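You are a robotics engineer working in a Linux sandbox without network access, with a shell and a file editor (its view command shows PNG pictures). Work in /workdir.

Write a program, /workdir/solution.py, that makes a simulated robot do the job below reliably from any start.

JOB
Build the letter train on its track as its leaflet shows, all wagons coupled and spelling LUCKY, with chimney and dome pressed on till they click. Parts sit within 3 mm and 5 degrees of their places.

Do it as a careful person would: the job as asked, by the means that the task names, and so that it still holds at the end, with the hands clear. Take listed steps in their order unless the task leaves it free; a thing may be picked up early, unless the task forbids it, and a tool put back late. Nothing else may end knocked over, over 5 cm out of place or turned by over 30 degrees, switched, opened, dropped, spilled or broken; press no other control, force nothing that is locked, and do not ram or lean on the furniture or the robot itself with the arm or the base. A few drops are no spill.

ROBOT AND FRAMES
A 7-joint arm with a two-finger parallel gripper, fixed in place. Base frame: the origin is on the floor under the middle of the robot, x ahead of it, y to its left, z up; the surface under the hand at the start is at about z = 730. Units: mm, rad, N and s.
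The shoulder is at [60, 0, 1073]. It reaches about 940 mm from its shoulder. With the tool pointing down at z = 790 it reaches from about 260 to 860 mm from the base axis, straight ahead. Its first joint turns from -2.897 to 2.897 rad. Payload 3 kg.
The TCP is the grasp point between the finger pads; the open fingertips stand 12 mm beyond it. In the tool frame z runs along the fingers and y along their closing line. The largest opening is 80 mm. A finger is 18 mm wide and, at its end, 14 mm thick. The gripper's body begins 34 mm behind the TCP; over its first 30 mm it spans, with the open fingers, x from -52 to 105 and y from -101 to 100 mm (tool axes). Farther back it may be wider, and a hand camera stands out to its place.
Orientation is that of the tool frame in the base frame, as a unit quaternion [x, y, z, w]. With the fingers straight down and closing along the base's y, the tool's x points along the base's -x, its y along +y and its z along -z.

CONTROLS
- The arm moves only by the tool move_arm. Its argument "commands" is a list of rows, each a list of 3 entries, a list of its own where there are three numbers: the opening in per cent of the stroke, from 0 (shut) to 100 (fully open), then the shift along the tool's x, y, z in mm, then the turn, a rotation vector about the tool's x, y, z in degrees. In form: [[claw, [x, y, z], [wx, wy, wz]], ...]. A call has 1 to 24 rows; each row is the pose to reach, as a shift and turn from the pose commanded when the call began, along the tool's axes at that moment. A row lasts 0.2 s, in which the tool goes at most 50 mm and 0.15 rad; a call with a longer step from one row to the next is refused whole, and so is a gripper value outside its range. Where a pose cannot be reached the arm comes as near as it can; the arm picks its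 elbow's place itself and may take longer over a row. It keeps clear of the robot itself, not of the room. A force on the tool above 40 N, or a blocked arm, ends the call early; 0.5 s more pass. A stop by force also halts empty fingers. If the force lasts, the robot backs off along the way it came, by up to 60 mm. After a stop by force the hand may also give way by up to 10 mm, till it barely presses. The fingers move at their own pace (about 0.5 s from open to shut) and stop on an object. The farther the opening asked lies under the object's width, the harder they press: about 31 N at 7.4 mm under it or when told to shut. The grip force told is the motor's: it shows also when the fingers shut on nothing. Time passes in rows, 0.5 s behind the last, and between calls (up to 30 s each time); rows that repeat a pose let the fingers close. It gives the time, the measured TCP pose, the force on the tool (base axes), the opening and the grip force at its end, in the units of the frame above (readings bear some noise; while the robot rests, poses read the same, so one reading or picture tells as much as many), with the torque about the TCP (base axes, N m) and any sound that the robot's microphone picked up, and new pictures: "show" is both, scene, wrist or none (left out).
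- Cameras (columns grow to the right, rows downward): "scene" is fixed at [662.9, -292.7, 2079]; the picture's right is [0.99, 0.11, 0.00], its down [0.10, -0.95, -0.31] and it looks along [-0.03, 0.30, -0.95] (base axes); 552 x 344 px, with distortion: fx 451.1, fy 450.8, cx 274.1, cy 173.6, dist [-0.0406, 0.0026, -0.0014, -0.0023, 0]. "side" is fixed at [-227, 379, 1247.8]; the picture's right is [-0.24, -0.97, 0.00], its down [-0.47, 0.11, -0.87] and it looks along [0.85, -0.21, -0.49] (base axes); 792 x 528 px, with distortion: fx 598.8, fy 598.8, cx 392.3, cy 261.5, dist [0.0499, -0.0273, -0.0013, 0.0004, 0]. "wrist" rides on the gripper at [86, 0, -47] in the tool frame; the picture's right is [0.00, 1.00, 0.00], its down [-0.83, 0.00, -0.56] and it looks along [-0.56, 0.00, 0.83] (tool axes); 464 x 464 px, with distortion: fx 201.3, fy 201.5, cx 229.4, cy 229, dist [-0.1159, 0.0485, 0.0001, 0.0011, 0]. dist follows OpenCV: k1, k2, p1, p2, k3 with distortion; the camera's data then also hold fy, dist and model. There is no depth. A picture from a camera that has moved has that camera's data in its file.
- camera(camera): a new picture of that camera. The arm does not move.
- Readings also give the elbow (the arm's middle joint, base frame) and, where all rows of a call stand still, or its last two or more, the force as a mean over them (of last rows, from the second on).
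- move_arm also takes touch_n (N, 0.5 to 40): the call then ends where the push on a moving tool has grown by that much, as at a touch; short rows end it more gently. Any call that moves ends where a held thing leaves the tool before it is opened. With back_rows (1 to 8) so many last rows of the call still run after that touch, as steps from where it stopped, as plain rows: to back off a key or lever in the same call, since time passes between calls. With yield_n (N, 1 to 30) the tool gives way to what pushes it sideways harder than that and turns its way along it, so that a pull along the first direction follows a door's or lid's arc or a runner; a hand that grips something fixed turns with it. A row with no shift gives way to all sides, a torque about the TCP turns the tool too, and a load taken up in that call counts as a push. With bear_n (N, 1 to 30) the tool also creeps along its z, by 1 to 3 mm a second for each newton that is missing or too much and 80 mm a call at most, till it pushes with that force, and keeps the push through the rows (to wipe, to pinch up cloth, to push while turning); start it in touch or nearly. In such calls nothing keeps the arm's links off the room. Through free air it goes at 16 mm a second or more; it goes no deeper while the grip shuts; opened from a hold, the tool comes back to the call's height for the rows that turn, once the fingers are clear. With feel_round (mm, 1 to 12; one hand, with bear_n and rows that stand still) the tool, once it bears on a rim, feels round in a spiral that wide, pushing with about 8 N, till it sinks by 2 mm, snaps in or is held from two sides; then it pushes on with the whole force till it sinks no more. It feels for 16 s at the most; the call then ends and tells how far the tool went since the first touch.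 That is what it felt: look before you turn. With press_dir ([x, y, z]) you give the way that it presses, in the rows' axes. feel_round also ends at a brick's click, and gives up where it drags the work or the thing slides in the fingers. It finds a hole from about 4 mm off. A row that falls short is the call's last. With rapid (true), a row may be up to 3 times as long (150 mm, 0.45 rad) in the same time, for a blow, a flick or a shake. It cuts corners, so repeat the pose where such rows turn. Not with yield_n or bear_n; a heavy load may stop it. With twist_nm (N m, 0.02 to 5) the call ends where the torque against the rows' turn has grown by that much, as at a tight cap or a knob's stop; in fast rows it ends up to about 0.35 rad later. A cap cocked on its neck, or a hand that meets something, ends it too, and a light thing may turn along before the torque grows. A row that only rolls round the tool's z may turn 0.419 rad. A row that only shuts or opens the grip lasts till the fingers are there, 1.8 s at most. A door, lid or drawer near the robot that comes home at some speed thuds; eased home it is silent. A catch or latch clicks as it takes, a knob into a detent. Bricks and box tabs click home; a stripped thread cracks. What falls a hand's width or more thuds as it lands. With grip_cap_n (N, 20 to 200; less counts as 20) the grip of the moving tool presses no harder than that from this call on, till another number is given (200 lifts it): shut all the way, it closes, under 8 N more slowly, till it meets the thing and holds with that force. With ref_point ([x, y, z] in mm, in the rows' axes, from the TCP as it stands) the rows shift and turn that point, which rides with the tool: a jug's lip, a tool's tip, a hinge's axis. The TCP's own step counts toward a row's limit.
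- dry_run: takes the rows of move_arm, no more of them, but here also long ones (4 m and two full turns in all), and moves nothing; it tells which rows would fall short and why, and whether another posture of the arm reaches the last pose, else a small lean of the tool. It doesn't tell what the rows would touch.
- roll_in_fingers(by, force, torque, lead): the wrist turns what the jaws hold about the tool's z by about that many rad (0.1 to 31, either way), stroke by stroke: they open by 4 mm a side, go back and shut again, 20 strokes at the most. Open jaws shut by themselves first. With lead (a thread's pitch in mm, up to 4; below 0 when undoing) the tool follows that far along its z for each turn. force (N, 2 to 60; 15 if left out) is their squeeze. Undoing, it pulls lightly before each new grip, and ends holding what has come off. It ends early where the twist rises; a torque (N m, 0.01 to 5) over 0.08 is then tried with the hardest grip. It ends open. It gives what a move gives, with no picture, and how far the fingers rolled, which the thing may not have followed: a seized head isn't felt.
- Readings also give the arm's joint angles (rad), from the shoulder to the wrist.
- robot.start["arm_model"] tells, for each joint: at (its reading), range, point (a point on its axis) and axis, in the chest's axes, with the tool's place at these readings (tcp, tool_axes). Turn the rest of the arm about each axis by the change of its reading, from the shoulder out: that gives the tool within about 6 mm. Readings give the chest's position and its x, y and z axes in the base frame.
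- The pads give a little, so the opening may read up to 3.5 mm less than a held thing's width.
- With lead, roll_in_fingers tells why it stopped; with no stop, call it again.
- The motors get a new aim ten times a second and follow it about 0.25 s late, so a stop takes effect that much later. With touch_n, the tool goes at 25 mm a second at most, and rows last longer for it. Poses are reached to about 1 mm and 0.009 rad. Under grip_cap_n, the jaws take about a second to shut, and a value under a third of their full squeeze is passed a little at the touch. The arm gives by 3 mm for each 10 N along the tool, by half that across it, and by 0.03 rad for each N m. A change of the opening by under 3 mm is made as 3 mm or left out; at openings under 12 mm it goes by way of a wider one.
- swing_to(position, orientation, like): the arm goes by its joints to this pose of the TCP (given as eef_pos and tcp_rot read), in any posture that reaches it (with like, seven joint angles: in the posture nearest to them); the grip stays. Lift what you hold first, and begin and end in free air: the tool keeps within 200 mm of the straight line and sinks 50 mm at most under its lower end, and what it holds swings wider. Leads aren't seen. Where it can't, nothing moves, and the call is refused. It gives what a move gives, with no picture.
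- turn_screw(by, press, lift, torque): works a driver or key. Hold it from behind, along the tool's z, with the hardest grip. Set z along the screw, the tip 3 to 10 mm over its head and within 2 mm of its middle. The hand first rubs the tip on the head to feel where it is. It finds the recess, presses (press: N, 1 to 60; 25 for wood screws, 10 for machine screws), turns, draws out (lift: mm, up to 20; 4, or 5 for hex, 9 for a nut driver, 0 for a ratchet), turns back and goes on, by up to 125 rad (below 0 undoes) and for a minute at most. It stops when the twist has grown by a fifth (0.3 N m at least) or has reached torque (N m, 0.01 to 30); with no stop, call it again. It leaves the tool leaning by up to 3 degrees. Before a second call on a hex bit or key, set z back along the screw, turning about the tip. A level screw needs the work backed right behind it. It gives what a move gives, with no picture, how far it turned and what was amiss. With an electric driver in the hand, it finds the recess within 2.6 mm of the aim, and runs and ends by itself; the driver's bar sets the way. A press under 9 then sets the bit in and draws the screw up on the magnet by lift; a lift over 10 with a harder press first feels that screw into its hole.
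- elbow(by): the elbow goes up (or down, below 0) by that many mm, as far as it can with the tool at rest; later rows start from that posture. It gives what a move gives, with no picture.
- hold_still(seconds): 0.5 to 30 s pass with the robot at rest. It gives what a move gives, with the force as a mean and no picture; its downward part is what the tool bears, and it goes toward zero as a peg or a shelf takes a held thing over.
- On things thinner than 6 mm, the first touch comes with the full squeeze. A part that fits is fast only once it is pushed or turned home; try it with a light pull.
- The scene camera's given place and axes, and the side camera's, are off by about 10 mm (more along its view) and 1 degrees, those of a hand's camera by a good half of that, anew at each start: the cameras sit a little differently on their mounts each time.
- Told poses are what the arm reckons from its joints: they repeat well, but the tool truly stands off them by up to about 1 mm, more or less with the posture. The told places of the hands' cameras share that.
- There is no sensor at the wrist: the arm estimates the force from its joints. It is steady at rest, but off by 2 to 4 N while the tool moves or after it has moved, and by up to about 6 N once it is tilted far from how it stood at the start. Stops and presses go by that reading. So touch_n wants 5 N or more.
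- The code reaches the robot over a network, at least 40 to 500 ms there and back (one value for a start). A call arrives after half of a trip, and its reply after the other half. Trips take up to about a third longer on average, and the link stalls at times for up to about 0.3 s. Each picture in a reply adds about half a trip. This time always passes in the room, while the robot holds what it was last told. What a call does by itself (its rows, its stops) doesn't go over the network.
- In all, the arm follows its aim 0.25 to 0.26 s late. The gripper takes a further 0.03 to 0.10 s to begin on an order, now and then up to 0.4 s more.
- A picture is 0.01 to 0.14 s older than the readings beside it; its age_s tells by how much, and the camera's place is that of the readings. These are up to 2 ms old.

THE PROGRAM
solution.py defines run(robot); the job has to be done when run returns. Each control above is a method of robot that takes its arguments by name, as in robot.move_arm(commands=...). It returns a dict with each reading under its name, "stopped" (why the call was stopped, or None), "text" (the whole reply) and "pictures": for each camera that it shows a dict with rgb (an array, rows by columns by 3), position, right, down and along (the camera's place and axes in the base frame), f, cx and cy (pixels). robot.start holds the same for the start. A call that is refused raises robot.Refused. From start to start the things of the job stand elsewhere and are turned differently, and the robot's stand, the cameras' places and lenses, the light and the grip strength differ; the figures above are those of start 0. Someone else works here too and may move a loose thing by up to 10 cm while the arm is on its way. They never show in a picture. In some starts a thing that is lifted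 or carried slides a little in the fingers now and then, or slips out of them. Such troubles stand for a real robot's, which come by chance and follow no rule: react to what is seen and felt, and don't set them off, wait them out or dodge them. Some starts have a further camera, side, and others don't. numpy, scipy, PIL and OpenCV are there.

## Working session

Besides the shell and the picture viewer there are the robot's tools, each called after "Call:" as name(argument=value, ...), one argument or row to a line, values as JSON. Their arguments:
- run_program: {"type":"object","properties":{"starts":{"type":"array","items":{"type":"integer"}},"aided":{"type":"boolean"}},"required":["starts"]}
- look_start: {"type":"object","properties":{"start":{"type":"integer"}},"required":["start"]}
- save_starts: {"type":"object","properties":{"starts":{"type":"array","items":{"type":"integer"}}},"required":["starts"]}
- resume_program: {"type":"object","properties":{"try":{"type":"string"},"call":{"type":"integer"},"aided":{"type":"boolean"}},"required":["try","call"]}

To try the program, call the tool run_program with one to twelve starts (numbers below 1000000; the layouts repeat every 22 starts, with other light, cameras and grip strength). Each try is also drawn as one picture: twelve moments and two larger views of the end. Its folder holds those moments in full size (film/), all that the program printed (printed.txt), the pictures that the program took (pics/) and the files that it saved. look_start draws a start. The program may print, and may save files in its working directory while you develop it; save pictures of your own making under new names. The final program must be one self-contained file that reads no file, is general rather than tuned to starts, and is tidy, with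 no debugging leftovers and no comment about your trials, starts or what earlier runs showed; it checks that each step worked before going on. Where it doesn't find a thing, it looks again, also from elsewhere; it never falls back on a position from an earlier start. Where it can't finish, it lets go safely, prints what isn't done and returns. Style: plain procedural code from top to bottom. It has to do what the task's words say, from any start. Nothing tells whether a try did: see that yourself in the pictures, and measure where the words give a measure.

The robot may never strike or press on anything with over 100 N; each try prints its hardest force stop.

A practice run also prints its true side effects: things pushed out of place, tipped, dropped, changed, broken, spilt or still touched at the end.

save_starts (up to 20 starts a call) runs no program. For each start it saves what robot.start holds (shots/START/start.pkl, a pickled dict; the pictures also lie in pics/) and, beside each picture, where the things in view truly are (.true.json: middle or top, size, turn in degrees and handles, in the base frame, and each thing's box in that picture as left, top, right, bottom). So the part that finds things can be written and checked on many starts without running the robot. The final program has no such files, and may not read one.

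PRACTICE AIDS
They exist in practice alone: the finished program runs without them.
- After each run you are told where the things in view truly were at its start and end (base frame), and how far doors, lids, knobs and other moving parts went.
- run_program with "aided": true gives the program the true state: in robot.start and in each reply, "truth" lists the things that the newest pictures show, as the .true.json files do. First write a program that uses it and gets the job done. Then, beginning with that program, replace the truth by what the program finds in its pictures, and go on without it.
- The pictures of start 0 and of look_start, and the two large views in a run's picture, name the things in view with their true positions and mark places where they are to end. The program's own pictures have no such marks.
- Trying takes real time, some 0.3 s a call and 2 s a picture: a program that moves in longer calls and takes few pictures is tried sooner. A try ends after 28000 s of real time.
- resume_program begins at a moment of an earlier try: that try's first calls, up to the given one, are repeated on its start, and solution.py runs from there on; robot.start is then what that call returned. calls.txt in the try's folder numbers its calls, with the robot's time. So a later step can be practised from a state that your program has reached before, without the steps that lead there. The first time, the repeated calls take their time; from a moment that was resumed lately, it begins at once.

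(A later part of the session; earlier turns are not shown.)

```bash
cd /workdir; wc -l src/*; ls dev; cat build.sh
```

```text
   89 src/a_head.py
  238 src/b_models.py
   38 src/c1_camera.py
  118 src/c2_colour.py
   93 src/c3_edges.py
  192 src/c4_find.py
  254 src/d_arm.py
  192 src/e_look.py
  211 src/f_plan.py
  170 src/g_work.py
   95 src/h_track.py
   80 src/i_job.py
 1770 total
R1.pkl
R2.pkl
R3.pkl
base.py
c1.py
cells
common.py
d1.py
d2.py
d3.py
d4.py
d5.py
d6.py
d7.py
d8.py
d9.py
dimfit.py
ed.py
explore2.py
explore_views.py
geo.py
lg.sh
m1.py
m2.py
mont.py
p1.py
p2.py
p3.py
p4.py
p5.py
pmodels.py
pv.py
q1.py
q2.py
q3.py
q4.py
q5.py
siftcal.py
sm.sh
sol_014.py
x1.py
z_dev.py
#!/bin/sh
cd /workdir; cat src/*.py > solution.py
for f in "$@"; do cat $f >> solution.py; done
python -c "compile(open('/workdir/solution.py').read(),'s','exec')"
```

```bash
cd /workdir; cat src/a_head.py src/b_models.py
```

```text
"""Builds the letter train on its track.

Every thing on the table is found by fitting a solid model to the hand camera's
pictures. Each part is then gripped, seated and checked, in the leaflet's order.
Lengths are in mm, and poses are 4 x 4 matrices in the base frame.
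"""
from itertools import combinations
from types import SimpleNamespace as Bag

import cv2
import numpy as np
from scipy import ndimage
from scipy.spatial import ConvexHull
from scipy.spatial.transform import Rotation

X, Y, Z = np.eye(3)
TABLE = 730.0
BOARD_TOP = 17.0
DECK = 21.5
PAINTS = "table board wood pale black red orange yellow green blue purple".split()
GREY, BOARD, WOOD, PALE, BLACK, RED, ORANGE, YELLOW, GREEN, BLUE, PURPLE, UNKNOWN = range(12)


# ---------------------------------------------------------------- frames

def unit(v):
    v = np.asarray(v, float)
    return v / np.maximum(np.linalg.norm(v, axis=-1, keepdims=True), 1e-12)


def length(v):
    return np.linalg.norm(v, axis=-1)


def frame(position=(0, 0, 0), rotation=np.eye(3)):
    """One pose, or a stack of poses where the arguments are stacks."""
    position, rotation = np.asarray(position, float), np.asarray(rotation, float)
    pose = np.zeros(np.broadcast_shapes(position.shape[:-1], rotation.shape[:-2]) + (4, 4))
    pose[..., :3, :3], pose[..., :3, 3], pose[..., 3, 3] = rotation, position, 1
    return pose


def rotation_of(vector):
    vector = np.array(vector, float)
    return Rotation.from_rotvec(vector.reshape(-1, 3)).as_matrix().reshape(vector.shape + (3,))


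def vector_of(rotation):
    vectors = Rotation.from_matrix(np.array(rotation).reshape(-1, 3, 3)).as_rotvec()
    return vectors.reshape(rotation.shape[:-1])


def turn(axis, degrees):
    return rotation_of(np.radians(degrees)[..., None] * unit(axis))


def twist(step):
    return frame(step[..., :3], rotation_of(step[..., 3:]))


def untwist(pose):
    return np.concatenate([pose[..., :3, 3], vector_of(pose[..., :3, :3])], -1)


def inverse(pose):
    back = np.swapaxes(pose[..., :3, :3], -1, -2)
    return frame(-(back @ pose[..., :3, 3:])[..., 0], back)


def apply(pose, points):
    points = np.asarray(points, float)
    moved = np.atleast_2d(points) @ np.swapaxes(pose[..., :3, :3], -1, -2) + pose[..., None, :3, 3]
    return moved[..., 0, :] if points.ndim == 1 else moved


def shifted(pose, by):
    return frame(pose[..., :3, 3] + by, pose[..., :3, :3])


def gap(a, b):
    """Distance and angle in degrees between poses."""
    trace = (a[..., :3, :3] * b[..., :3, :3]).sum((-1, -2))
    return length(a[..., :3, 3] - b[..., :3, 3]), np.degrees(np.arccos(np.clip((trace - 1) / 2, -1, 1)))


def grid(*ranges):
    return np.stack(np.meshgrid(*ranges, indexing="ij"), -1).reshape(-1, len(ranges)).astype(float)


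# ---------------------------------------------------------------- solid models

DIRECTIONS = np.array([(np.sqrt(1 - z * z) * np.cos(2.39996 * i), np.sqrt(1 - z * z) * np.sin(2.39996 * i), z)
                       for i, z in enumerate(np.linspace(-.996, .996, 260))])


def loft(rings, paint=None):
    """The convex solid through a series of outlines."""
    rings = np.array(rings, float)
    levels, count = rings.shape[:2]
    following = np.roll(rings, -1, 1)
    walls = unit(np.cross(following[1:] - rings[:-1], rings[1:] - following[:-1]))
    caps = unit(np.cross(rings, following).sum(1)[[0, -1]])
    normals = np.vstack([caps[:1], walls.reshape(-1, 3), caps[1:]])
    anchors = np.vstack([rings[0, :1], rings[:-1].reshape(-1, 3), rings[-1, :1]])
    normals *= np.sign(((anchors - rings.mean((0, 1))) * normals).sum(1))[:, None]
    walls = normals[1:-1].reshape(levels - 1, count, 3)
    bands = np.concatenate([np.tile(normals[0], (1, count, 1)), walls, np.tile(normals[-1], (1, count, 1))])
    around = np.stack([rings, following, bands[:-1], bands[1:]], 2).reshape(-1, 4, 3)
    along = np.stack([rings[:-1], rings[1:], walls, np.roll(walls, 1, 1)], 2).reshape(-1, 4, 3)
    return Bag(corners=rings.reshape(-1, 3), planes=np.c_[normals, -(normals * anchors).sum(1)],
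               edges=np.vstack([around, along]), paint=paint, flat=False)


def rect(x0, x1, y0, y1, z):
    return [(x0, y0, z), (x1, y0, z), (x1, y1, z), (x0, y1, z)]


def box(x0, x1, y0, y1, z0, z1, paint=None):
    return loft([rect(x0, x1, y0, y1, z0), rect(x0, x1, y0, y1, z1)], paint)


def circle(centre, axis, radius, count=12):
    angle = 2 * np.pi * np.arange(count)[:, None] / count
    spokes = np.cos(angle) * np.roll(axis, 1) + np.sin(angle) * np.roll(axis, 2)
    return np.array(centre) + radius * (1 + 3.3 / count ** 2) * spokes


def lathe(centre, axis, profile, paint=None, count=20):
    return loft([circle(centre + height * axis, axis, radius, count) for height, radius in profile], paint)


def patch(outline, normal, paint):
    """A mark on a face: a window, a hub, or the mouth of a hole."""
    outline = np.array(outline, float)
    solid = loft([outline - .02 * normal, outline + .02 * normal], paint)
    normals = np.tile(normal, (len(outline), 1))
    solid.edges, solid.flat = np.stack([outline, np.roll(outline, -1, 0), normals, normals], 1), True
    return solid


def plug(x, y, depth):
    return loft([rect(1.5 - x, x - 1.5, 1.5 - y, y - 1.5, -depth), rect(-x, x, -y, y, 2.4 - depth),
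                 rect(-x, x, -y, y, 0)])


def peg(x, radius, foot, top):
    return lathe((x, 0, 0), Z, [(foot, radius), (top - 1, radius), (top, radius - .8)], count=16)


def depth_outside(model, points):
    """About how far each point lies outside the model; negative within it."""
    beyond = points @ model.planes[:, :3].T + model.planes[:, 3]
    return np.maximum.reduceat(beyond, model.starts, axis=-1).min(-1)


def cast(model, origins, rays):
    """How far along each ray the model begins (inf at a miss), and at which of its planes."""
    normals = model.planes[:, :3].astype(np.float32)
    beyond = np.atleast_2d(origins).astype(np.float32) @ normals.T + model.planes[:, 3].astype(np.float32)
    rate = np.atleast_2d(rays).astype(np.float32) @ normals.T
    rate[np.abs(rate) < 1e-6] = 1e-6
    crossing = -beyond / rate
    entries = np.where(rate < 0, crossing, -1e9)
    enter = np.maximum.reduceat(entries, model.starts, axis=1)
    leave = np.minimum.reduceat(np.where(rate > 0, crossing, 1e9), model.starts, axis=1)
    depth = np.where((enter < leave) & (leave > 0), enter, np.inf).min(1)
    return depth, (entries == depth[:, None]).argmax(1)


def sample_skin(model, spacing):
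    """Evenly spread points on the model, with their normals, paints and areas."""
    found = []
    for axis in range(3):
        counts = np.ceil((model.high - model.low) / spacing).astype(int)
        counts[axis] = 1
        cells = (model.high - model.low) / counts
        origins = model.low + (grid(*map(np.arange, counts)) + .5) * cells
        for way in (np.eye(3)[axis], -np.eye(3)[axis]):
            depth, plane = cast(model, origins - 600 * way, way)
            normals = model.planes[plane, :3]
            keep = np.isfinite(depth) & (np.abs(normals).argmax(1) == axis)
            found.append(((origins[keep] + (depth[keep, None] - 600) * way), normals[keep],
                          model.paints[plane[keep]], cells.prod() / cells[axis] / np.abs(normals[keep, axis])))
    return Bag(**dict(zip(("points", "normals", "paints", "areas"), map(np.concatenate, zip(*found)))))


def sample_edges(model, solids, spacing):
    """Points on the edges that can show in a picture, with the normals on either side."""
    edges = np.vstack([solid.edges for solid in solids])
    flat = np.concatenate([[solid.flat] * len(solid.edges) for solid in solids])
    span = length(edges[:, 1] - edges[:, 0])
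    counts = np.maximum(np.round(span / spacing), 1).astype(int)
    which = np.repeat(np.arange(len(edges)), counts)
    part = np.concatenate([(np.arange(count) + .5) / count for count in counts])[:, None]
    start, end, left, right = edges[which].transpose(1, 0, 2)
    points, tangents = start + part * (end - start), unit(end - start)
    across = np.cross(tangents, left)
    buried = sum(depth_outside(model, points + .15 * (np.cos(a) * left + np.sin(a) * across)) < 0
                 for a in (np.arange(12) + .37) * np.pi / 6)
    sharp = (left * right).sum(1) < .87
    keep = np.where(flat[which], buried < 9, np.where(sharp, (buried != 6) & (buried < 11), buried <= 6))
    return Bag(points=points[keep], tangents=tangents[keep], left=left[keep], right=right[keep],
               sharp=(sharp | flat[which])[keep], share=(span / counts)[which][keep])


def sample_aspects(model, count):
    """For each direction of DIRECTIONS: the area that the model shows, and points that fill it evenly."""
    scatter = (.5 + np.arange(3 * count)[:, None] * (.7548776662, .5698402910)) % 1
    areas, points, paints = [], [], []
    for way in DIRECTIONS:
        across = np.linalg.svd(way[None])[2][1:]
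        outline = model.corners @ across.T
        low, size = outline.min(0), np.ptp(outline, axis=0)
        origins = (low + scatter * size) @ across + 600 * way
        depth, plane = cast(model, origins, -way)
        hits = np.flatnonzero(np.isfinite(depth))
        areas.append(size.prod() * len(hits) / len(scatter))
        hits = np.resize(hits, count)
        points.append(origins[hits] - depth[hits, None] * way)
        paints.append(model.paints[plane[hits]])
    return Bag(areas=np.array(areas), points=np.array(points, np.float32), paints=np.array(paints))


def join(paint, solids):
    corners = np.vstack([solid.corners for solid in solids])
    paints = [PAINTS.index(solid.paint or paint) for solid in solids]
    low, high = corners.min(0), corners.max(0)
    return Bag(paint=PAINTS.index(paint), corners=corners, low=low, high=high, middle=(low + high) / 2,
               radius=length(corners - (low + high) / 2).max(), planes=np.vstack([solid.planes for solid in solids]),
               starts=np.cumsum([0] + [len(solid.planes) for solid in solids[:-1]]),
               paints=np.repeat(paints, [len(solid.planes) for solid in solids]),
               hulls=[solid.corners for solid, paint in zip(solids, paints) if paint >= BLACK])


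def assemble(paint, solids, spacing=2.0, twins=(0,), flat=False, tenon=None, slots=()):
    """A model of several solids. twins are the turns about z that leave it the same.

    A flat thing stays level on the table, and is known by the table around it too.
    A tenon is given by its half length, half width and depth.
    """
    solids = solids + ([plug(*tenon)] if tenon else [])
    model = join(paint, solids)
    model.tenon, model.slots, model.grips = tenon and tenon[:2], slots, None
    model.flat, model.twins, model.round = flat, frame(rotation=turn(Z, np.array(twins))), len(twins) > 2
    model.edges = sample_edges(model, solids, spacing)
    model.skin = sample_skin(model, 1.8)
    model.probes = sample_skin(model, np.sqrt(model.skin.areas.sum() / 420))
    (x0, y0, _), (x1, y1, _) = model.low - 25, model.high + 25
    model.aspects = sample_aspects(join(paint, solids + [box(x0, x1, y0, y1, -1, 0, "table")] * flat), 400 if flat else 128)
    return model


def running_gear(half, axles):
    """Body, wheels and coupling pin of a vehicle; x points to the rear, and z = 0 is under the wheels."""
    solids = [box(-half, half, -18, 18, 9, 27.7), box(half, half + 13.8, -5, 5, 9, 12.2), peg(half + 9, 2.5, 12.2, 22)]
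    for x, side in grid(axles, (-1, 1)):
        solids.append(lathe((x, 0, 10.9), side * Y, [(18, 10.8), (22.1, 10.8), (22.7, 10.2)], "black"))
        solids.append(patch(circle((x, side * 22.7, 10.9), Y, 4), side * Y, "pale"))
    return solids


def letter(paint, outlines, twins=(0,)):
    """A letter on its foot plate; it reads from -y, and z = 0 is under the plate."""
    strokes = [loft([[(x, y, z) for x, z in outline] for y in (-6.87, 6.87)]) for outline in outlines]
    return assemble(paint, [box(-23, 23, -9, 9, 0, 4.5)] + strokes, twins=twins, tenon=(12, 4, 10))


def make_models():
    def bar(x0, x1, z0, z1):
        return [(x0, z0), (x1, z0), (x1, z1), (x0, z1)]

    def mirrored(outlines):
        return outlines + [[(-x, z) for x, z in outline] for outline in outlines]

    def board(half, slots):
        mouths = [patch(rect(x - dx - .3, x + dx + .3, 50.7 - dy, 51.3 + dy, BOARD_TOP), Z, "black")
                  for x, (dx, dy) in slots]
        return assemble("board", [box(-half, half, -95, 95, 0, BOARD_TOP)] + mouths, 5, flat=True, slots=slots)

    top, any_turn = 52.6, np.arange(0, 360, 15)
    mouth = patch(circle((0, 0, 0), Z, 3.5), -Z, "black")
    arch = [(-23.9, 0)] + [(23.9 * y, 12.6 - 5.2 * y * y) for y in np.linspace(-1, 1, 11)] + [(23.9, 0)]
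    crown = [(11.4 + 8 * np.sin(a), 8.5 * np.cos(a) ** .86) for a in np.radians([0, 20, 40, 60, 80])]
    return {
        "track": assemble("wood", [
            box(-271.8, 271.8, -45, 45, 1.8, DECK), box(-248.4, -235.3, -29.6, 29.6, DECK, 44.9, "red"),
            box(257, 268.5, -29.5, 29.5, DECK, 32.7), patch(rect(-235.3, 245.8, 17, 24, DECK), Z, "wood"),
            patch(rect(-235.3, 245.8, -24, -17, DECK), Z, "wood")], 4, flat=True),
        "engine board": board(160, [(-92, (15, 6)), (10, (7, 10)), (99, (7, 10))]),
        "letter board": board(190, [(x, (12, 4)) for x in range(-140, 141, 70)]),
        "leaflet": assemble("pale", [loft([[(x, 0, 0), (x, 141, 263), (x, 143, 262), (x, 2.5, 0)] for x in (-212, 212)]),
                                     box(-212, 212, 2, 140, 0, 2)], 6, flat=True),
        "chassis": assemble("red", running_gear(50.9, (-33, 0, 33)) + [
            patch(rect(-35.3, -4.7, -6.3, 6.3, 27.7), Z, "red"),
            patch(rect(23.7, 38.3, -10.3, 10.3, 27.7), Z, "red")]),
        "wagon": assemble("blue", running_gear(28, (-15, 15)) + [
            lathe((-37, 0, 0), Z, [(14, 7.25), (19, 7.25)]), box(-32, -28, -4.1, 4.1, 14, 19),
            patch(circle((-37, 0, 19), Z, 3.2), Z, "blue"), patch(rect(-12.3, 12.3, -4.3, 4.3, 27.7), Z, "blue")]),
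        "boiler": assemble("green", [
            lathe((0, 0, 19.9), X, [(-30, 17), (30, 17)], count=32), box(-27.75, 27.75, -10.65, 10.65, 0, 10),
            box(-27.75, 27.75, -8, 8, 28, 37.5), peg(-18.2, 3.2, 37.5, 46), peg(10.7, 3.2, 37.5, 46),
            lathe((0, 0, 19.9), X, [(-30, 14.5), (-31, 14.5), (-32.6, 8.3)], "pale", 24)], tenon=(15, 6, 10)),
        "cab": assemble("red", [
            box(-17.85, 17.85, -18.85, 18.85, 0, 51.7), patch(rect(-7.3, 7.3, -10.3, 10.3, 51.7), Z, "red")] + [
            patch([(x, side * 18.85, z) for x, z in bar(-11.2, 11.2, 25.5, 44.3)], side * Y, "pale")
            for side in (-1, 1)], twins=(0, 180), tenon=(7, 10, 10)),
        "roof": assemble("black", [loft([[(x, y, z) for y, z in arch] for x in (-20.9, 20.9)])],
                         twins=(0, 180), tenon=(7, 10, 8)),
        "chimney": assemble("black", [
            lathe((0, 0, 0), Z, [(0, 7.35), (19, 7.35)], count=24),
            lathe((0, 0, 0), Z, [(19, 7.35), (26.7, 10.3), (29, 10.3)], count=24), mouth], 1.5, any_turn),
        "dome": assemble("yellow", [lathe((0, 0, 0), Z, [(0, 8.5)] + crown, count=24), mouth], 1.5, any_turn),
        "L": letter("red", [bar(-16.7, -5.1, 4.5, top), bar(-5.1, 18.9, 4.5, 15.3)]),
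        "U": letter("orange", [[(-12, 4.5), (12, 4.5), (6, 15.6), (-6, 15.6)]] + mirrored([
            [(9.1, 18.7), (19.9, 12.7), (19.9, top), (9.1, top)],
            [(6, 15.6), (12, 4.5), (19.9, 12.7), (9.1, 18.7)]]), (0, 180)),
        "C": letter("yellow", [
            [(-11, 4.5), (19, 4.5), (19, 15.3), (-5, 15.3)], [(-11, 4.5), (-5, 15.3), (-8, 18.3), (-19, 12.5)],
            [(-19, 12.5), (-8, 18.3), (-8, 38.9), (-19, 44.6)], [(-19, 44.6), (-8, 38.9), (-5, 41.9), (-11, top)],
            [(-5, 41.9), (19, 41.9), (19, top), (-11, top)]]),
        "K": letter("green", [bar(-18.7, -8.1, 4.5, top), [(-10, 15.4), (19.7, top), (5.9, top), (-10, 31.5)],
                              [(7.7, 4.5), (22.7, 4.5), (-10, 37.8), (-10, 24.8)]]),
        "Y": letter("purple", [bar(-5.8, 5.8, 4.5, 24.8)] + mirrored([
            [(5.8, 24.8), (21.8, top), (9, top), (0, 35.2), (0, 24.8)]]), (0, 180)),
    }
```

```bash
cd /workdir; cat src/c1_camera.py src/c2_colour.py src/c3_edges.py src/c4_find.py
```

```text
# ---------------------------------------------------------------- pictures

def make_view(picture):
    axes = np.c_[picture["right"], picture["down"], picture["along"]]
    told = frame(picture["position"], Rotation.from_matrix(axes).as_matrix())
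    image = cv2.GaussianBlur(picture["rgb"].astype(np.float32), (0, 0), .6)
    return Bag(told=told, pose=told, image=image, size=np.array(image.shape[1::-1]),
               focal=np.array([picture["f"], picture["fy"]]), centre=np.array([picture["cx"], picture["cy"]]),
               distortion=np.array(picture["dist"], float))


def project(view, points):
    """Pixels of points given in the camera's frame."""
    depth = np.maximum(points[..., 2], 1e-3)
    x, y = np.clip(points[..., 0] / depth, -2, 2), np.clip(points[..., 1] / depth, -2, 2)
    k1, k2, p1, p2 = view.distortion[:4].tolist()
    square = x * x + y * y
    factor = 1 + square * (k1 + k2 * square) + 2 * (p1 * y + p2 * x)
    return np.stack([x * factor + p2 * square, y * factor + p1 * square], -1) * view.focal + view.centre


def rays_of(view, pixels):
    """Lines of sight through pixels, in the camera's frame."""
    rays = np.ones(pixels.shape[:-1] + (3,))
    rays[..., :2] = (pixels - view.centre) / view.focal
    for _ in range(5):
        rays[..., :2] += (pixels - project(view, rays)) / view.focal
    return unit(rays)


def look_up(image, pixels, outside=0):
    """The image's values at pixels, interpolated."""
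    flat = pixels.reshape(-1, 2).astype(np.float32)
    flat = np.resize(flat, (len(flat) // 1024 + 1, 1024, 2))
    values = cv2.remap(image, flat, None, cv2.INTER_LINEAR, borderMode=cv2.BORDER_CONSTANT, borderValue=outside)
    return values.reshape((-1,) + image.shape[2:])[:pixels.size // 2].reshape(pixels.shape[:-1] + image.shape[2:])


def chroma_of(image):
    logs = np.log(image + 4)
    return logs[..., [0, 2]] - logs[..., 1:2]


def find_white(views):
    """The colour cast of a camera: the chroma that its grey pixels gather at."""
    chroma = np.vstack([chroma_of(view.image[::4, ::4]).reshape(-1, 2) for view in views])
    white = np.zeros(2)
    for radius in (.2, .14, .1, .08, .07):
        near = chroma[length(chroma - white) < radius]
        white = near.mean(0) if len(near) else white
    return white


def label_pixels(view, white):
    """Tells each pixel's paint by its hue and depth of colour; greys by how bright they are in their surroundings."""
    chroma = chroma_of(view.image) - white
    hue, depth = np.degrees(np.arctan2(chroma[..., 1], chroma[..., 0])), length(chroma)
    labels = np.select(
        [depth < .13, (hue > -86) & (hue < -32) & (depth < .41), (hue > -71) & (hue < -32) & (depth < np.where(hue < -65, .55, .76)),
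         depth < .27, hue < -175, hue < -108, hue < -65, hue < -32, hue < 25, hue < 95],
        [GREY, BOARD, WOOD, GREY, BLUE, GREEN, YELLOW, ORANGE, RED, PURPLE], BLUE).astype(np.uint8)
    light = np.log(view.image[..., 1] + 4) - np.select([labels == BOARD, labels == WOOD], [.23, .34], 0)
    usable = ((labels <= WOOD) & ~view.hidden)[::4, ::4]
    coarse = light[::4, ::4].astype(np.float32)
    usual = np.median(coarse[usable]) if usable.any() else 4.7
    around = np.full_like(coarse, usual)
    for _ in range(2):
        weight = (usable & (np.abs(coarse - around) < .35)).astype(np.float32)
        around = (cv2.GaussianBlur(coarse * weight, (0, 0), 8) + .02 * usual) / (cv2.GaussianBlur(weight, (0, 0), 8) + .02)
    light -= cv2.resize(around, light.shape[::-1])
    labels[(labels == GREY) & (light < -.36) | (light < -1.1) & (depth < .45)] = BLACK
    labels[(depth < .25) & (light > .3)] = PALE
    labels[view.hidden] = UNKNOWN
    view.labels = labels


def agreement(paint):
    """What a pixel of each label says for or against that paint being there."""
    says = np.full(12, -.4 if paint > PALE else 0, np.float32)
    says[[GREY, BOARD, WOOD, PALE]] = -1
    says[BLACK], says[UNKNOWN], says[paint] = -.3, 0, 1
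    for one, other, value in ((ORANGE, WOOD, -.3), (WOOD, ORANGE, .5), (WOOD, BOARD, -.5), (PALE, GREY, -.3),
                              (BLACK, GREY, -.6), (GREY, BLACK, 0), (GREY, PALE, 0), (GREY, BOARD, -.6)):
        if paint == one:
            says[other] = value
    return says


def draw_hulls(mask, view, pose, hulls):
    for corners in hulls:
        points = apply(inverse(view.pose) @ pose, corners)
        if (points[:, 2] > .35 * length(points)).all():
            cv2.fillConvexPoly(mask, cv2.convexHull(np.round(project(view, points)).astype(np.int32)), 1)


def gather_evidence(views, model, others):
    """Per view, maps of the evidence for each of the model's paints, leaving out what the others explain."""
    paints = np.unique(model.aspects.paints)
    evidence = []
    for view in views:
        taken = np.zeros(view.labels.shape, np.uint8)
        for other in others:
            draw_hulls(taken, view, other.pose, other.model.hulls)
        labels = np.where(cv2.dilate(taken, np.ones((4, 4))), UNKNOWN, view.labels)
        maps = np.vstack([cv2.GaussianBlur(agreement(paint)[labels], (0, 0), 1) for paint in paints])
        offsets = np.zeros(len(PAINTS))
        offsets[paints] = np.arange(len(paints)) * view.size[1]
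        evidence.append(Bag(view=view, maps=maps, offsets=offsets))
    return evidence


def read_evidence(item, points, paints):
    pixels = project(item.view, points)
    inside = (points[..., 2] > 20) & (pixels > 0).all(-1) & (pixels < item.view.size - 1).all(-1)
    pixels[..., 1] += item.offsets[paints]
    return look_up(item.maps, pixels) * inside


def rate(model, poses, evidence):
    """For each pose: the area of its silhouettes that shows the right paint, less that which doesn't."""
    total = np.zeros(len(poses))
    for item in evidence:
        seen = (inverse(item.view.pose) @ poses).astype(np.float32)
        toward = -(apply(seen, model.middle)[:, None] @ seen[:, :3, :3])[:, 0]
        aspect = (toward @ DIRECTIONS.T).argmax(1)
        points = model.aspects.points[aspect] @ np.swapaxes(seen[:, :3, :3], 1, 2) + seen[:, None, :3, 3]
        total += read_evidence(item, points, model.aspects.paints[aspect]).mean(1) * model.aspects.areas[aspect]
    return total / len(evidence)


def off_table(model, poses):
    """Lifts those of the poses that would sink into the table."""
    lowest = (poses[..., 2, :3] @ model.corners.T).min(-1) + poses[..., 2, 3]
    return poses if model.flat else shifted(poses, np.maximum(TABLE - 1 - lowest, 0)[..., None] * Z)


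def climb(model, poses, evidence, stages):
    """Improves the best of the poses by random steps; a stage is (poses kept, step in mm, step in degrees)."""
    random = np.random.default_rng(0)
    free, poses = (1, 1, 0, 0, 0, 1) if model.flat else 1, off_table(model, poses)
    scores = np.concatenate([rate(model, poses[first:first + 2000], evidence) for first in range(0, len(poses), 2000)])
    for keep, shift, degrees in stages:
        best = np.argsort(-scores)[:keep]
        poses, scores = poses[best], scores[best]
        for _ in range(3):
            steps = random.normal(size=(4, len(poses), 6)) * np.repeat((shift, np.radians(degrees)), 3) * free
            steps[0, :, 3:], steps[1, :, :3] = 0, 0
            tried = off_table(model, poses @ frame(model.middle) @ twist(steps) @ frame(-model.middle))
            rated = rate(model, tried.reshape(-1, 4, 4), evidence).reshape(4, -1)
            pick = rated.argmax(0), np.arange(len(poses))
            better = rated[pick] > scores
            poses[better], scores[better] = tried[pick][better], rated[pick][better]
    order = np.argsort(-scores)
    return poses[order], scores[order]


def stiffness(shift, degrees):
    """How firmly a pose is known, from its likely error along and about the thing's own axes."""
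    return np.diag(1 / np.r_[np.broadcast_to(shift, 3), np.radians(np.broadcast_to(degrees, 3))] ** 2)


def adjoint(pose):
    rotation, position = pose[:3, :3], pose[:3, 3]
    return np.block([[rotation, np.cross(position, rotation.T).T], [np.zeros((3, 3)), rotation]])


def visible_edges(view, model, pose, others):
    """Indices of the model's edge points that the view shows, and which of them are on an outline."""
    edges, eye = model.edges, apply(inverse(pose), view.pose[:3, 3])
    toward = unit(eye - edges.points)
    left, right = (toward * edges.left).sum(1), (toward * edges.right).sum(1)
    outline = left * right < 0
    points = apply(inverse(view.pose) @ pose, edges.points)
    pixels = project(view, points)
    index = np.flatnonzero(np.where(edges.sharp, np.maximum(left, right) > .05, outline) & (points[:, 2] > 20)
                           & (pixels > 4).all(1) & (pixels < view.size - 5).all(1))
    index = index[~view.hidden[tuple(pixels[index].astype(int).T[::-1])]]
    for body, body_pose, slack in [(model, pose, .6)] + [(other.model, other.pose, 1.5) for other in others]:
        relative = inverse(body_pose) @ pose
        origin, targets = apply(relative, eye), apply(relative, edges.points[index])
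        rays = unit(targets - origin)
        near = np.flatnonzero(length(np.cross(rays, body.middle - origin)) < body.radius)
        if len(near):
            index = np.delete(index, near[cast(body, origin, rays[near])[0] < length(targets[near] - origin) - slack])
    return index, outline[index]


def match_edges(view, model, pose, index, reach):
    """Seeks the picture's edge across each edge point: its offset in pixels, and how the pose would move it."""
    seen = inverse(view.pose) @ pose
    local = model.edges.points[index]
    pixels = project(view, apply(seen, local))
    rates = np.stack([(project(view, apply(seen, local + .02 * axis)) - pixels) / .02 for axis in np.eye(3)], 2)
    along = (rates @ model.edges.tangents[index, :, None])[..., 0]
    span, along = length(along) * model.edges.share[index], unit(along)
    across = along[:, ::-1] * (-1, 1)
    offsets = np.arange(-reach - 1, reach + 1.01, .5)
    samples = pixels[:, None] + offsets[:, None] * across[:, None]
    profile = sum(look_up(view.image, samples + aside * along[:, None]) for aside in (-.8, 0, .8)) / 3
    slope = length(profile[:, 3:] - profile[:, :-3]) / 1.5
    offsets, middle = offsets[2:-3] + .25, slope[:, 1:-1]
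    peaks = (middle >= slope[:, :-2]) & (middle > slope[:, 2:])
    best = (peaks * middle / (middle + 15) * np.exp(-.5 * (offsets / (.6 * reach)) ** 2)).argmax(1)
    rows = np.arange(len(best))
    before, peak, after = slope[rows, best], slope[rows, best + 1], slope[rows, best + 2]
    offset = offsets[best] + .25 * (before - after) / np.minimum(before - 2 * peak + after, -1e-6)
    push = (across[:, None] @ rates)[:, 0]
    return Bag(offset=np.where(peaks[rows, best], offset, reach), rates=np.c_[push, np.cross(local, push)], span=span,
               clear=peaks[rows, best] * peak ** 2 / (peak ** 2 + 7 ** 2))


def edge_equations(view, model, pose, index, reach):
    """Normal equations for a small twist of the pose, allowing for the view's own small error."""
    match = match_edges(view, model, pose, index, reach)
    weight = 3 * match.clear * np.minimum(match.span / 2.5, 1) / (1 + (match.offset / (.4 * reach)) ** 2) ** 2
    matrix, vector = match.rates.T @ (match.rates * weight[:, None]), match.rates.T @ (weight * match.offset)
    lever = adjoint(inverse(pose) @ view.pose)
    soften = np.linalg.inv(np.eye(6) + matrix @ lever @ np.linalg.inv(stiffness(.12, .03)) @ lever.T)
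    return soften @ matrix, soften @ vector, lever


def refine(model, pose, views, others=(), firm=None, reaches=(5, 4, 3, 2, 2)):
    """The pose that lays the model's edges on the pictures', held to the given pose by firm."""
    firm = stiffness(8, 20) if firm is None else firm
    start, visible = pose, []
    for count, reach in enumerate(reaches):
        if count % 2 == 0:
            visible = [(view, visible_edges(view, model, pose, others)[0]) for view in views]
        matrix, vector = firm.copy(), -firm @ untwist(inverse(start) @ pose)
        for view, index in visible:
            if len(index) > 4:
                more_matrix, more_vector, _ = edge_equations(view, model, pose, index, reach)
                matrix, vector = matrix + more_matrix, vector + more_vector
        pose = pose @ twist(np.linalg.solve(matrix, vector))
    return pose


def edge_support(model, pose, views, others=()):
    """The length of edges found where the pose puts them, less a share of those missing; and the share found."""
    found, expected = 0, 1e-6
    for view in views:
        index, outline = visible_edges(view, model, pose, others)
        if len(index) > 4:
            match = match_edges(view, model, pose, index, 2)
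            found += (match.span * match.clear * np.exp(-(match.offset / .8) ** 2)).sum()
            expected += (match.span * np.where(outline, 1, .6)).sum()
    return found - .35 * expected, found / expected


# ---------------------------------------------------------------- finding things

PADS = np.array([(3, -44.6, 3.3), (3, 44.6, 3.3)])
LEVEL = stiffness((30, 30, .6), (.06, .06, 10))
ROTATIONS = Rotation.random(1500, random_state=1).as_matrix()
FLIPS = frame(rotation=[np.eye(3), *(turn(axis, angle) for axis in (X, Y, Z) for angle in (90, 180, 270)),
                        *(turn(axis, 180) for axis in (X + Y, X - Y))])


def placed(cell, *besides):
    """The things whose poses are known, other than the given ones."""
    return [thing for thing in cell.things if thing.pose is not None and not any(thing is one for one in besides)]


def prepare(cell, view):
    """Brings a picture of the hand camera in line with what is known of its mount and colour cast."""
    view.pose = view.told @ cell.mount
    tool = view.told @ inverse(cell.lens)
    hidden = np.zeros(view.image.shape[:2], np.uint8)
    draw_hulls(hidden, view, tool, [solid.corners for solid in hand_solids(view.width, 1)[:6]])
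    palm = project(view, apply(inverse(view.pose) @ tool, grid([20], np.arange(-90, 91, 10), [-33])))
    cv2.fillPoly(hidden, [np.vstack([palm, view.size * (2, 2), view.size * (-1, 2)]).astype(np.int32)], 1)
    view.hidden = cv2.dilate(hidden, np.ones((5, 5))) > 0
    label_pixels(view, cell.white)
    rays = rays_of(view, grid(np.arange(0, view.size[1], 4), np.arange(0, view.size[0], 4))[:, ::-1] + 1.5)
    for thing in placed(cell):
        if thing.model.paint in (BOARD, WOOD):
            seen = inverse(thing.pose) @ view.pose
            wooden = np.isfinite(cast(thing.model, seen[:3, 3], rays @ seen[:3, :3].T)[0]).astype(np.uint8)
            wooden = cv2.resize(cv2.erode(wooden.reshape(-1, (view.size[0] + 3) // 4), None), view.size)
            view.labels[(wooden > 0) & (view.labels == GREY)] = BLACK
    return view


def mount_from_pads(cell, views):
    """A first correction of the hand camera's mount, from where the dark pads of the open fingers show."""
    light = np.array([view.image.max(2) / np.percentile(view.image[380:].max(2), 80) for view in views])
    dark = cv2.morphologyEx((np.percentile(light, 85, axis=0) < .5).astype(np.uint8), cv2.MORPH_OPEN, np.ones((5, 5)))
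    dark[:265], dark[390:] = 0, 0
    count, _, stats, centres = cv2.connectedComponentsWithStats(dark)
    if count < 3:
        return np.eye(4)
    centres = centres[1 + np.argsort(-stats[1:, cv2.CC_STAT_AREA])[:2]]
    centres, shift = centres[np.argsort(centres[:, 0])], np.zeros(3)
    pads = apply(inverse(cell.lens), PADS)
    for _ in range(4):
        now = project(views[0], pads - shift).ravel()
        rates = np.stack([project(views[0], pads - shift - axis).ravel() - now for axis in np.eye(3)], 1)
        shift = shift + np.linalg.lstsq(rates, centres.ravel() - now, rcond=None)[0]
    return frame(shift) if length(shift) < 35 else np.eye(4)


def refine_mount(cell, views, reaches):
    """Fits the hand camera's mount and the poses of all things together."""
    things, first = placed(cell), cell.mount
    for count, reach in enumerate(reaches):
        if count % 2 == 0:
            visible = [(number, view, visible_edges(view, thing.model, thing.pose, placed(cell, thing))[0])
                       for number, thing in enumerate(things) for view in facing(views, thing.model, thing.pose, 8)]
        matrix, vector = np.zeros((6 + 6 * len(things),) * 2), np.zeros(6 + 6 * len(things))
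        matrix[:6, :6] = stiffness(2, .6)
        vector[:6] = -matrix[:6, :6] @ untwist(inverse(first) @ cell.mount)
        for number, thing in enumerate(things):
            own = slice(6 + 6 * number, 12 + 6 * number)
            matrix[own, own] = LEVEL if thing.model.flat else stiffness(3, 6)
            if thing.model.flat:
                vector[own] = -LEVEL @ untwist(inverse(levelled(thing.pose)) @ thing.pose)
        for number, view, index in visible:
            if len(index) > 4:
                more_matrix, more_vector, lever = edge_equations(view, things[number].model, things[number].pose, index, reach)
                link, own = np.c_[-lever, np.eye(6)], np.r_[0:6, 6 + 6 * number:12 + 6 * number]
                matrix[np.ix_(own, own)] += link.T @ more_matrix @ link
                vector[own] += link.T @ more_vector
        steps = twist(np.linalg.solve(matrix, vector).reshape(-1, 6))
        cell.mount = cell.mount @ steps[0]
        for thing, step in zip(things, steps[1:]):
            thing.pose = thing.pose @ step
        for view in views:
            view.pose = view.told @ cell.mount


def levelled(pose):
    return frame((*pose[:2, 3], TABLE), turn(Z, np.degrees(np.arctan2(pose[1, 0], pose[0, 0]))))


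def facing(views, model, pose, count):
    """The views that show the most of a thing."""
    shown = []
    for view in views:
        points = apply(inverse(view.pose) @ pose, model.probes.points[::7])
        pixels = np.clip(project(view, points), 0, view.size - 1).astype(int)
        free = (pixels > 0).all(1) & (pixels < view.size - 1).all(1) & ~view.hidden[pixels[:, 1], pixels[:, 0]]
        shown.append((free * (points[:, 2] > 20) / length(points)).mean())
    return [views[index] for index in np.argsort(shown)[::-1][:count] if shown[index] > .25 * max(shown) > 0]


def find_flat(model, views, guesses, others):
    """The best place for a flat thing near any of the guesses, and the share of it that the pictures bear out."""
    evidence = gather_evidence(views, model, others)
    poses, scores = climb(model, guesses, evidence, [(150, 15, 4), (40, 8, 2), (10, 4, 1), (5, 2, .5)])
    return poses[0], scores[0] / model.aspects.areas.max()


def level_poses(origin, xs, ys, headings):
    x, y, heading = grid(xs, ys, headings).T
    return origin @ frame(np.c_[x, y, 0 * x], turn(Z, heading))


def colour_peaks(model, evidence, bench, count):
    """Places over the bench at which the views agree on the model's main paint."""
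    ranges = np.arange(-680, 620, 7), np.arange(-400, 200, 7), np.arange(7, 100, 12)
    points = apply(bench, grid(*ranges))
    votes, watchers = np.zeros(len(points)), 1
    for item in evidence:
        seen = apply(inverse(item.view.pose), points).astype(np.float32)
        says = read_evidence(item, seen, model.paint) * np.minimum(300 / length(seen), 1) ** 2
        votes, watchers = votes + says, watchers + np.abs(says)
    votes = np.maximum(votes / watchers - .2, 0).reshape([len(values) for values in ranges])
    votes = ndimage.gaussian_filter(votes, .3 * model.radius / np.array([7, 7, 12]), mode="constant")
    peaks = np.flatnonzero((votes == ndimage.maximum_filter(votes, (5, 5, 9))) & (votes > max(.2 * votes.max(), .002)))
    return points[peaks[np.argsort(-votes.ravel()[peaks])[:count]]]


def distinct(model, poses, count):
    """The first of the poses that differ from one another."""
    kept = []
    for pose in poses:
        distances, angles = gap(pose @ model.twins, np.array(kept).reshape(-1, 1, 4, 4))
        if len(kept) < count and not ((distances < 7) & (angles < 20)).any():
            kept.append(pose)
    return kept


def judge(model, pose, views, others, evidence):
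    """How well a pose explains the pictures: a merit to compare poses by, and the shares of paint and edges found."""
    area = rate(model, pose[None], evidence)[0]
    shown = rate(model, pose[None], [Bag(view=item.view, maps=np.abs(item.maps), offsets=item.offsets) for item in evidence])[0]
    gain, edges = edge_support(model, pose, views, others)
    scale = sum(view.focal[0] / length(apply(pose, model.middle) - view.pose[:3, 3]) for view in views)
    return Bag(pose=pose, merit=area / 8 + gain / scale, paint=area / max(shown, 1), edges=edges,
               shown=shown / model.aspects.areas.mean())


def best_fit(model, poses, views, others, evidence, **options):
    fits = [judge(model, refine(model, pose, views, others, **options), views, others, evidence) for pose in poses]
    return max(fits, key=lambda fit: fit.merit)


def polish(model, fit, views, others, evidence):
    """Where the paint fits but the edges don't, as beside a shadow, tries many poses close by."""
    random = np.random.default_rng(0)
    for _ in range(4):
        if fit.edges > .6 or fit.paint < .4:
            break
        flips = frame(rotation=[np.eye(3), turn(Z, 90), turn(X, 180), turn(X + Y, 180)])[random.integers(4, size=12)]
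        steps = twist(random.normal(size=(12, 6)) * (2, 2, 2, .2, .2, .2)) @ flips
        poses = off_table(model, fit.pose @ frame(model.middle) @ steps @ frame(-model.middle))
        other = best_fit(model, poses, views, others, evidence, reaches=(10, 8, 6, 4, 3, 2, 2))
        fit = max(fit, other, key=lambda fit: fit.merit)
    return fit


def search_near(model, place, views, others, evidence):
    """The best pose of a part near a place, however it is turned."""
    views = facing(views, model, frame(place - model.middle), 6)
    evidence = [item for item in evidence if any(item.view is view for view in views)]
    if not views:
        return None
    rotations = np.vstack([ROTATIONS[:300 if model.round else None], turn(Z, np.arange(0, 360, 10))])
    poses = frame(place, rotations) @ frame(-model.middle)
    poses = climb(model, poses, evidence[:4], [(200, 4, 8), (60, 3, 8), (30, 2, 5)])[0]
    flipped = poses[0] @ frame(model.middle) @ FLIPS @ frame(-model.middle)
    poses = np.vstack([distinct(model, poses, 8), flipped])
    poses, scores = climb(model, poses, evidence, [(20, 3, 6), (20, 2, 4), (12, 1, 3), (12, .7, 2)])
    fit = best_fit(model, distinct(model, poses[scores >= scores[0] - .2 * abs(scores[0])], 5), views, others, evidence)
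    upright = frame(apply(fit.pose, model.middle), levelled(fit.pose)[:3, :3]) @ frame(-model.middle)
    grounded = [frame((*upright[:2, 3], height), upright[:3, :3]) for height in (TABLE - model.low[2], TABLE + BOARD_TOP)]
    fit = best_fit(model, [fit.pose, fit.pose @ frame(rotation=turn(Z, 180)), *grounded], views, others, evidence)
    return polish(model, fit, views, others, evidence)


def search(cell, thing, views, tries=3):
    """The best fit of a part anywhere on the bench, among the pixels that no other thing explains."""
    others = placed(cell, thing)
    evidence = gather_evidence(views, thing.model, others)
    fits = [search_near(thing.model, place, views, others, evidence)
            for place in colour_peaks(thing.model, evidence, cell.bench, tries)]
    heights = map_heights(cell, 4, [thing])
    resting = [fit for fit in fits if fit and headroom(heights, fit.pose[None], thing.model.probes.points)[0] < 8]
    return max(resting, key=lambda fit: fit.merit, default=None)
```

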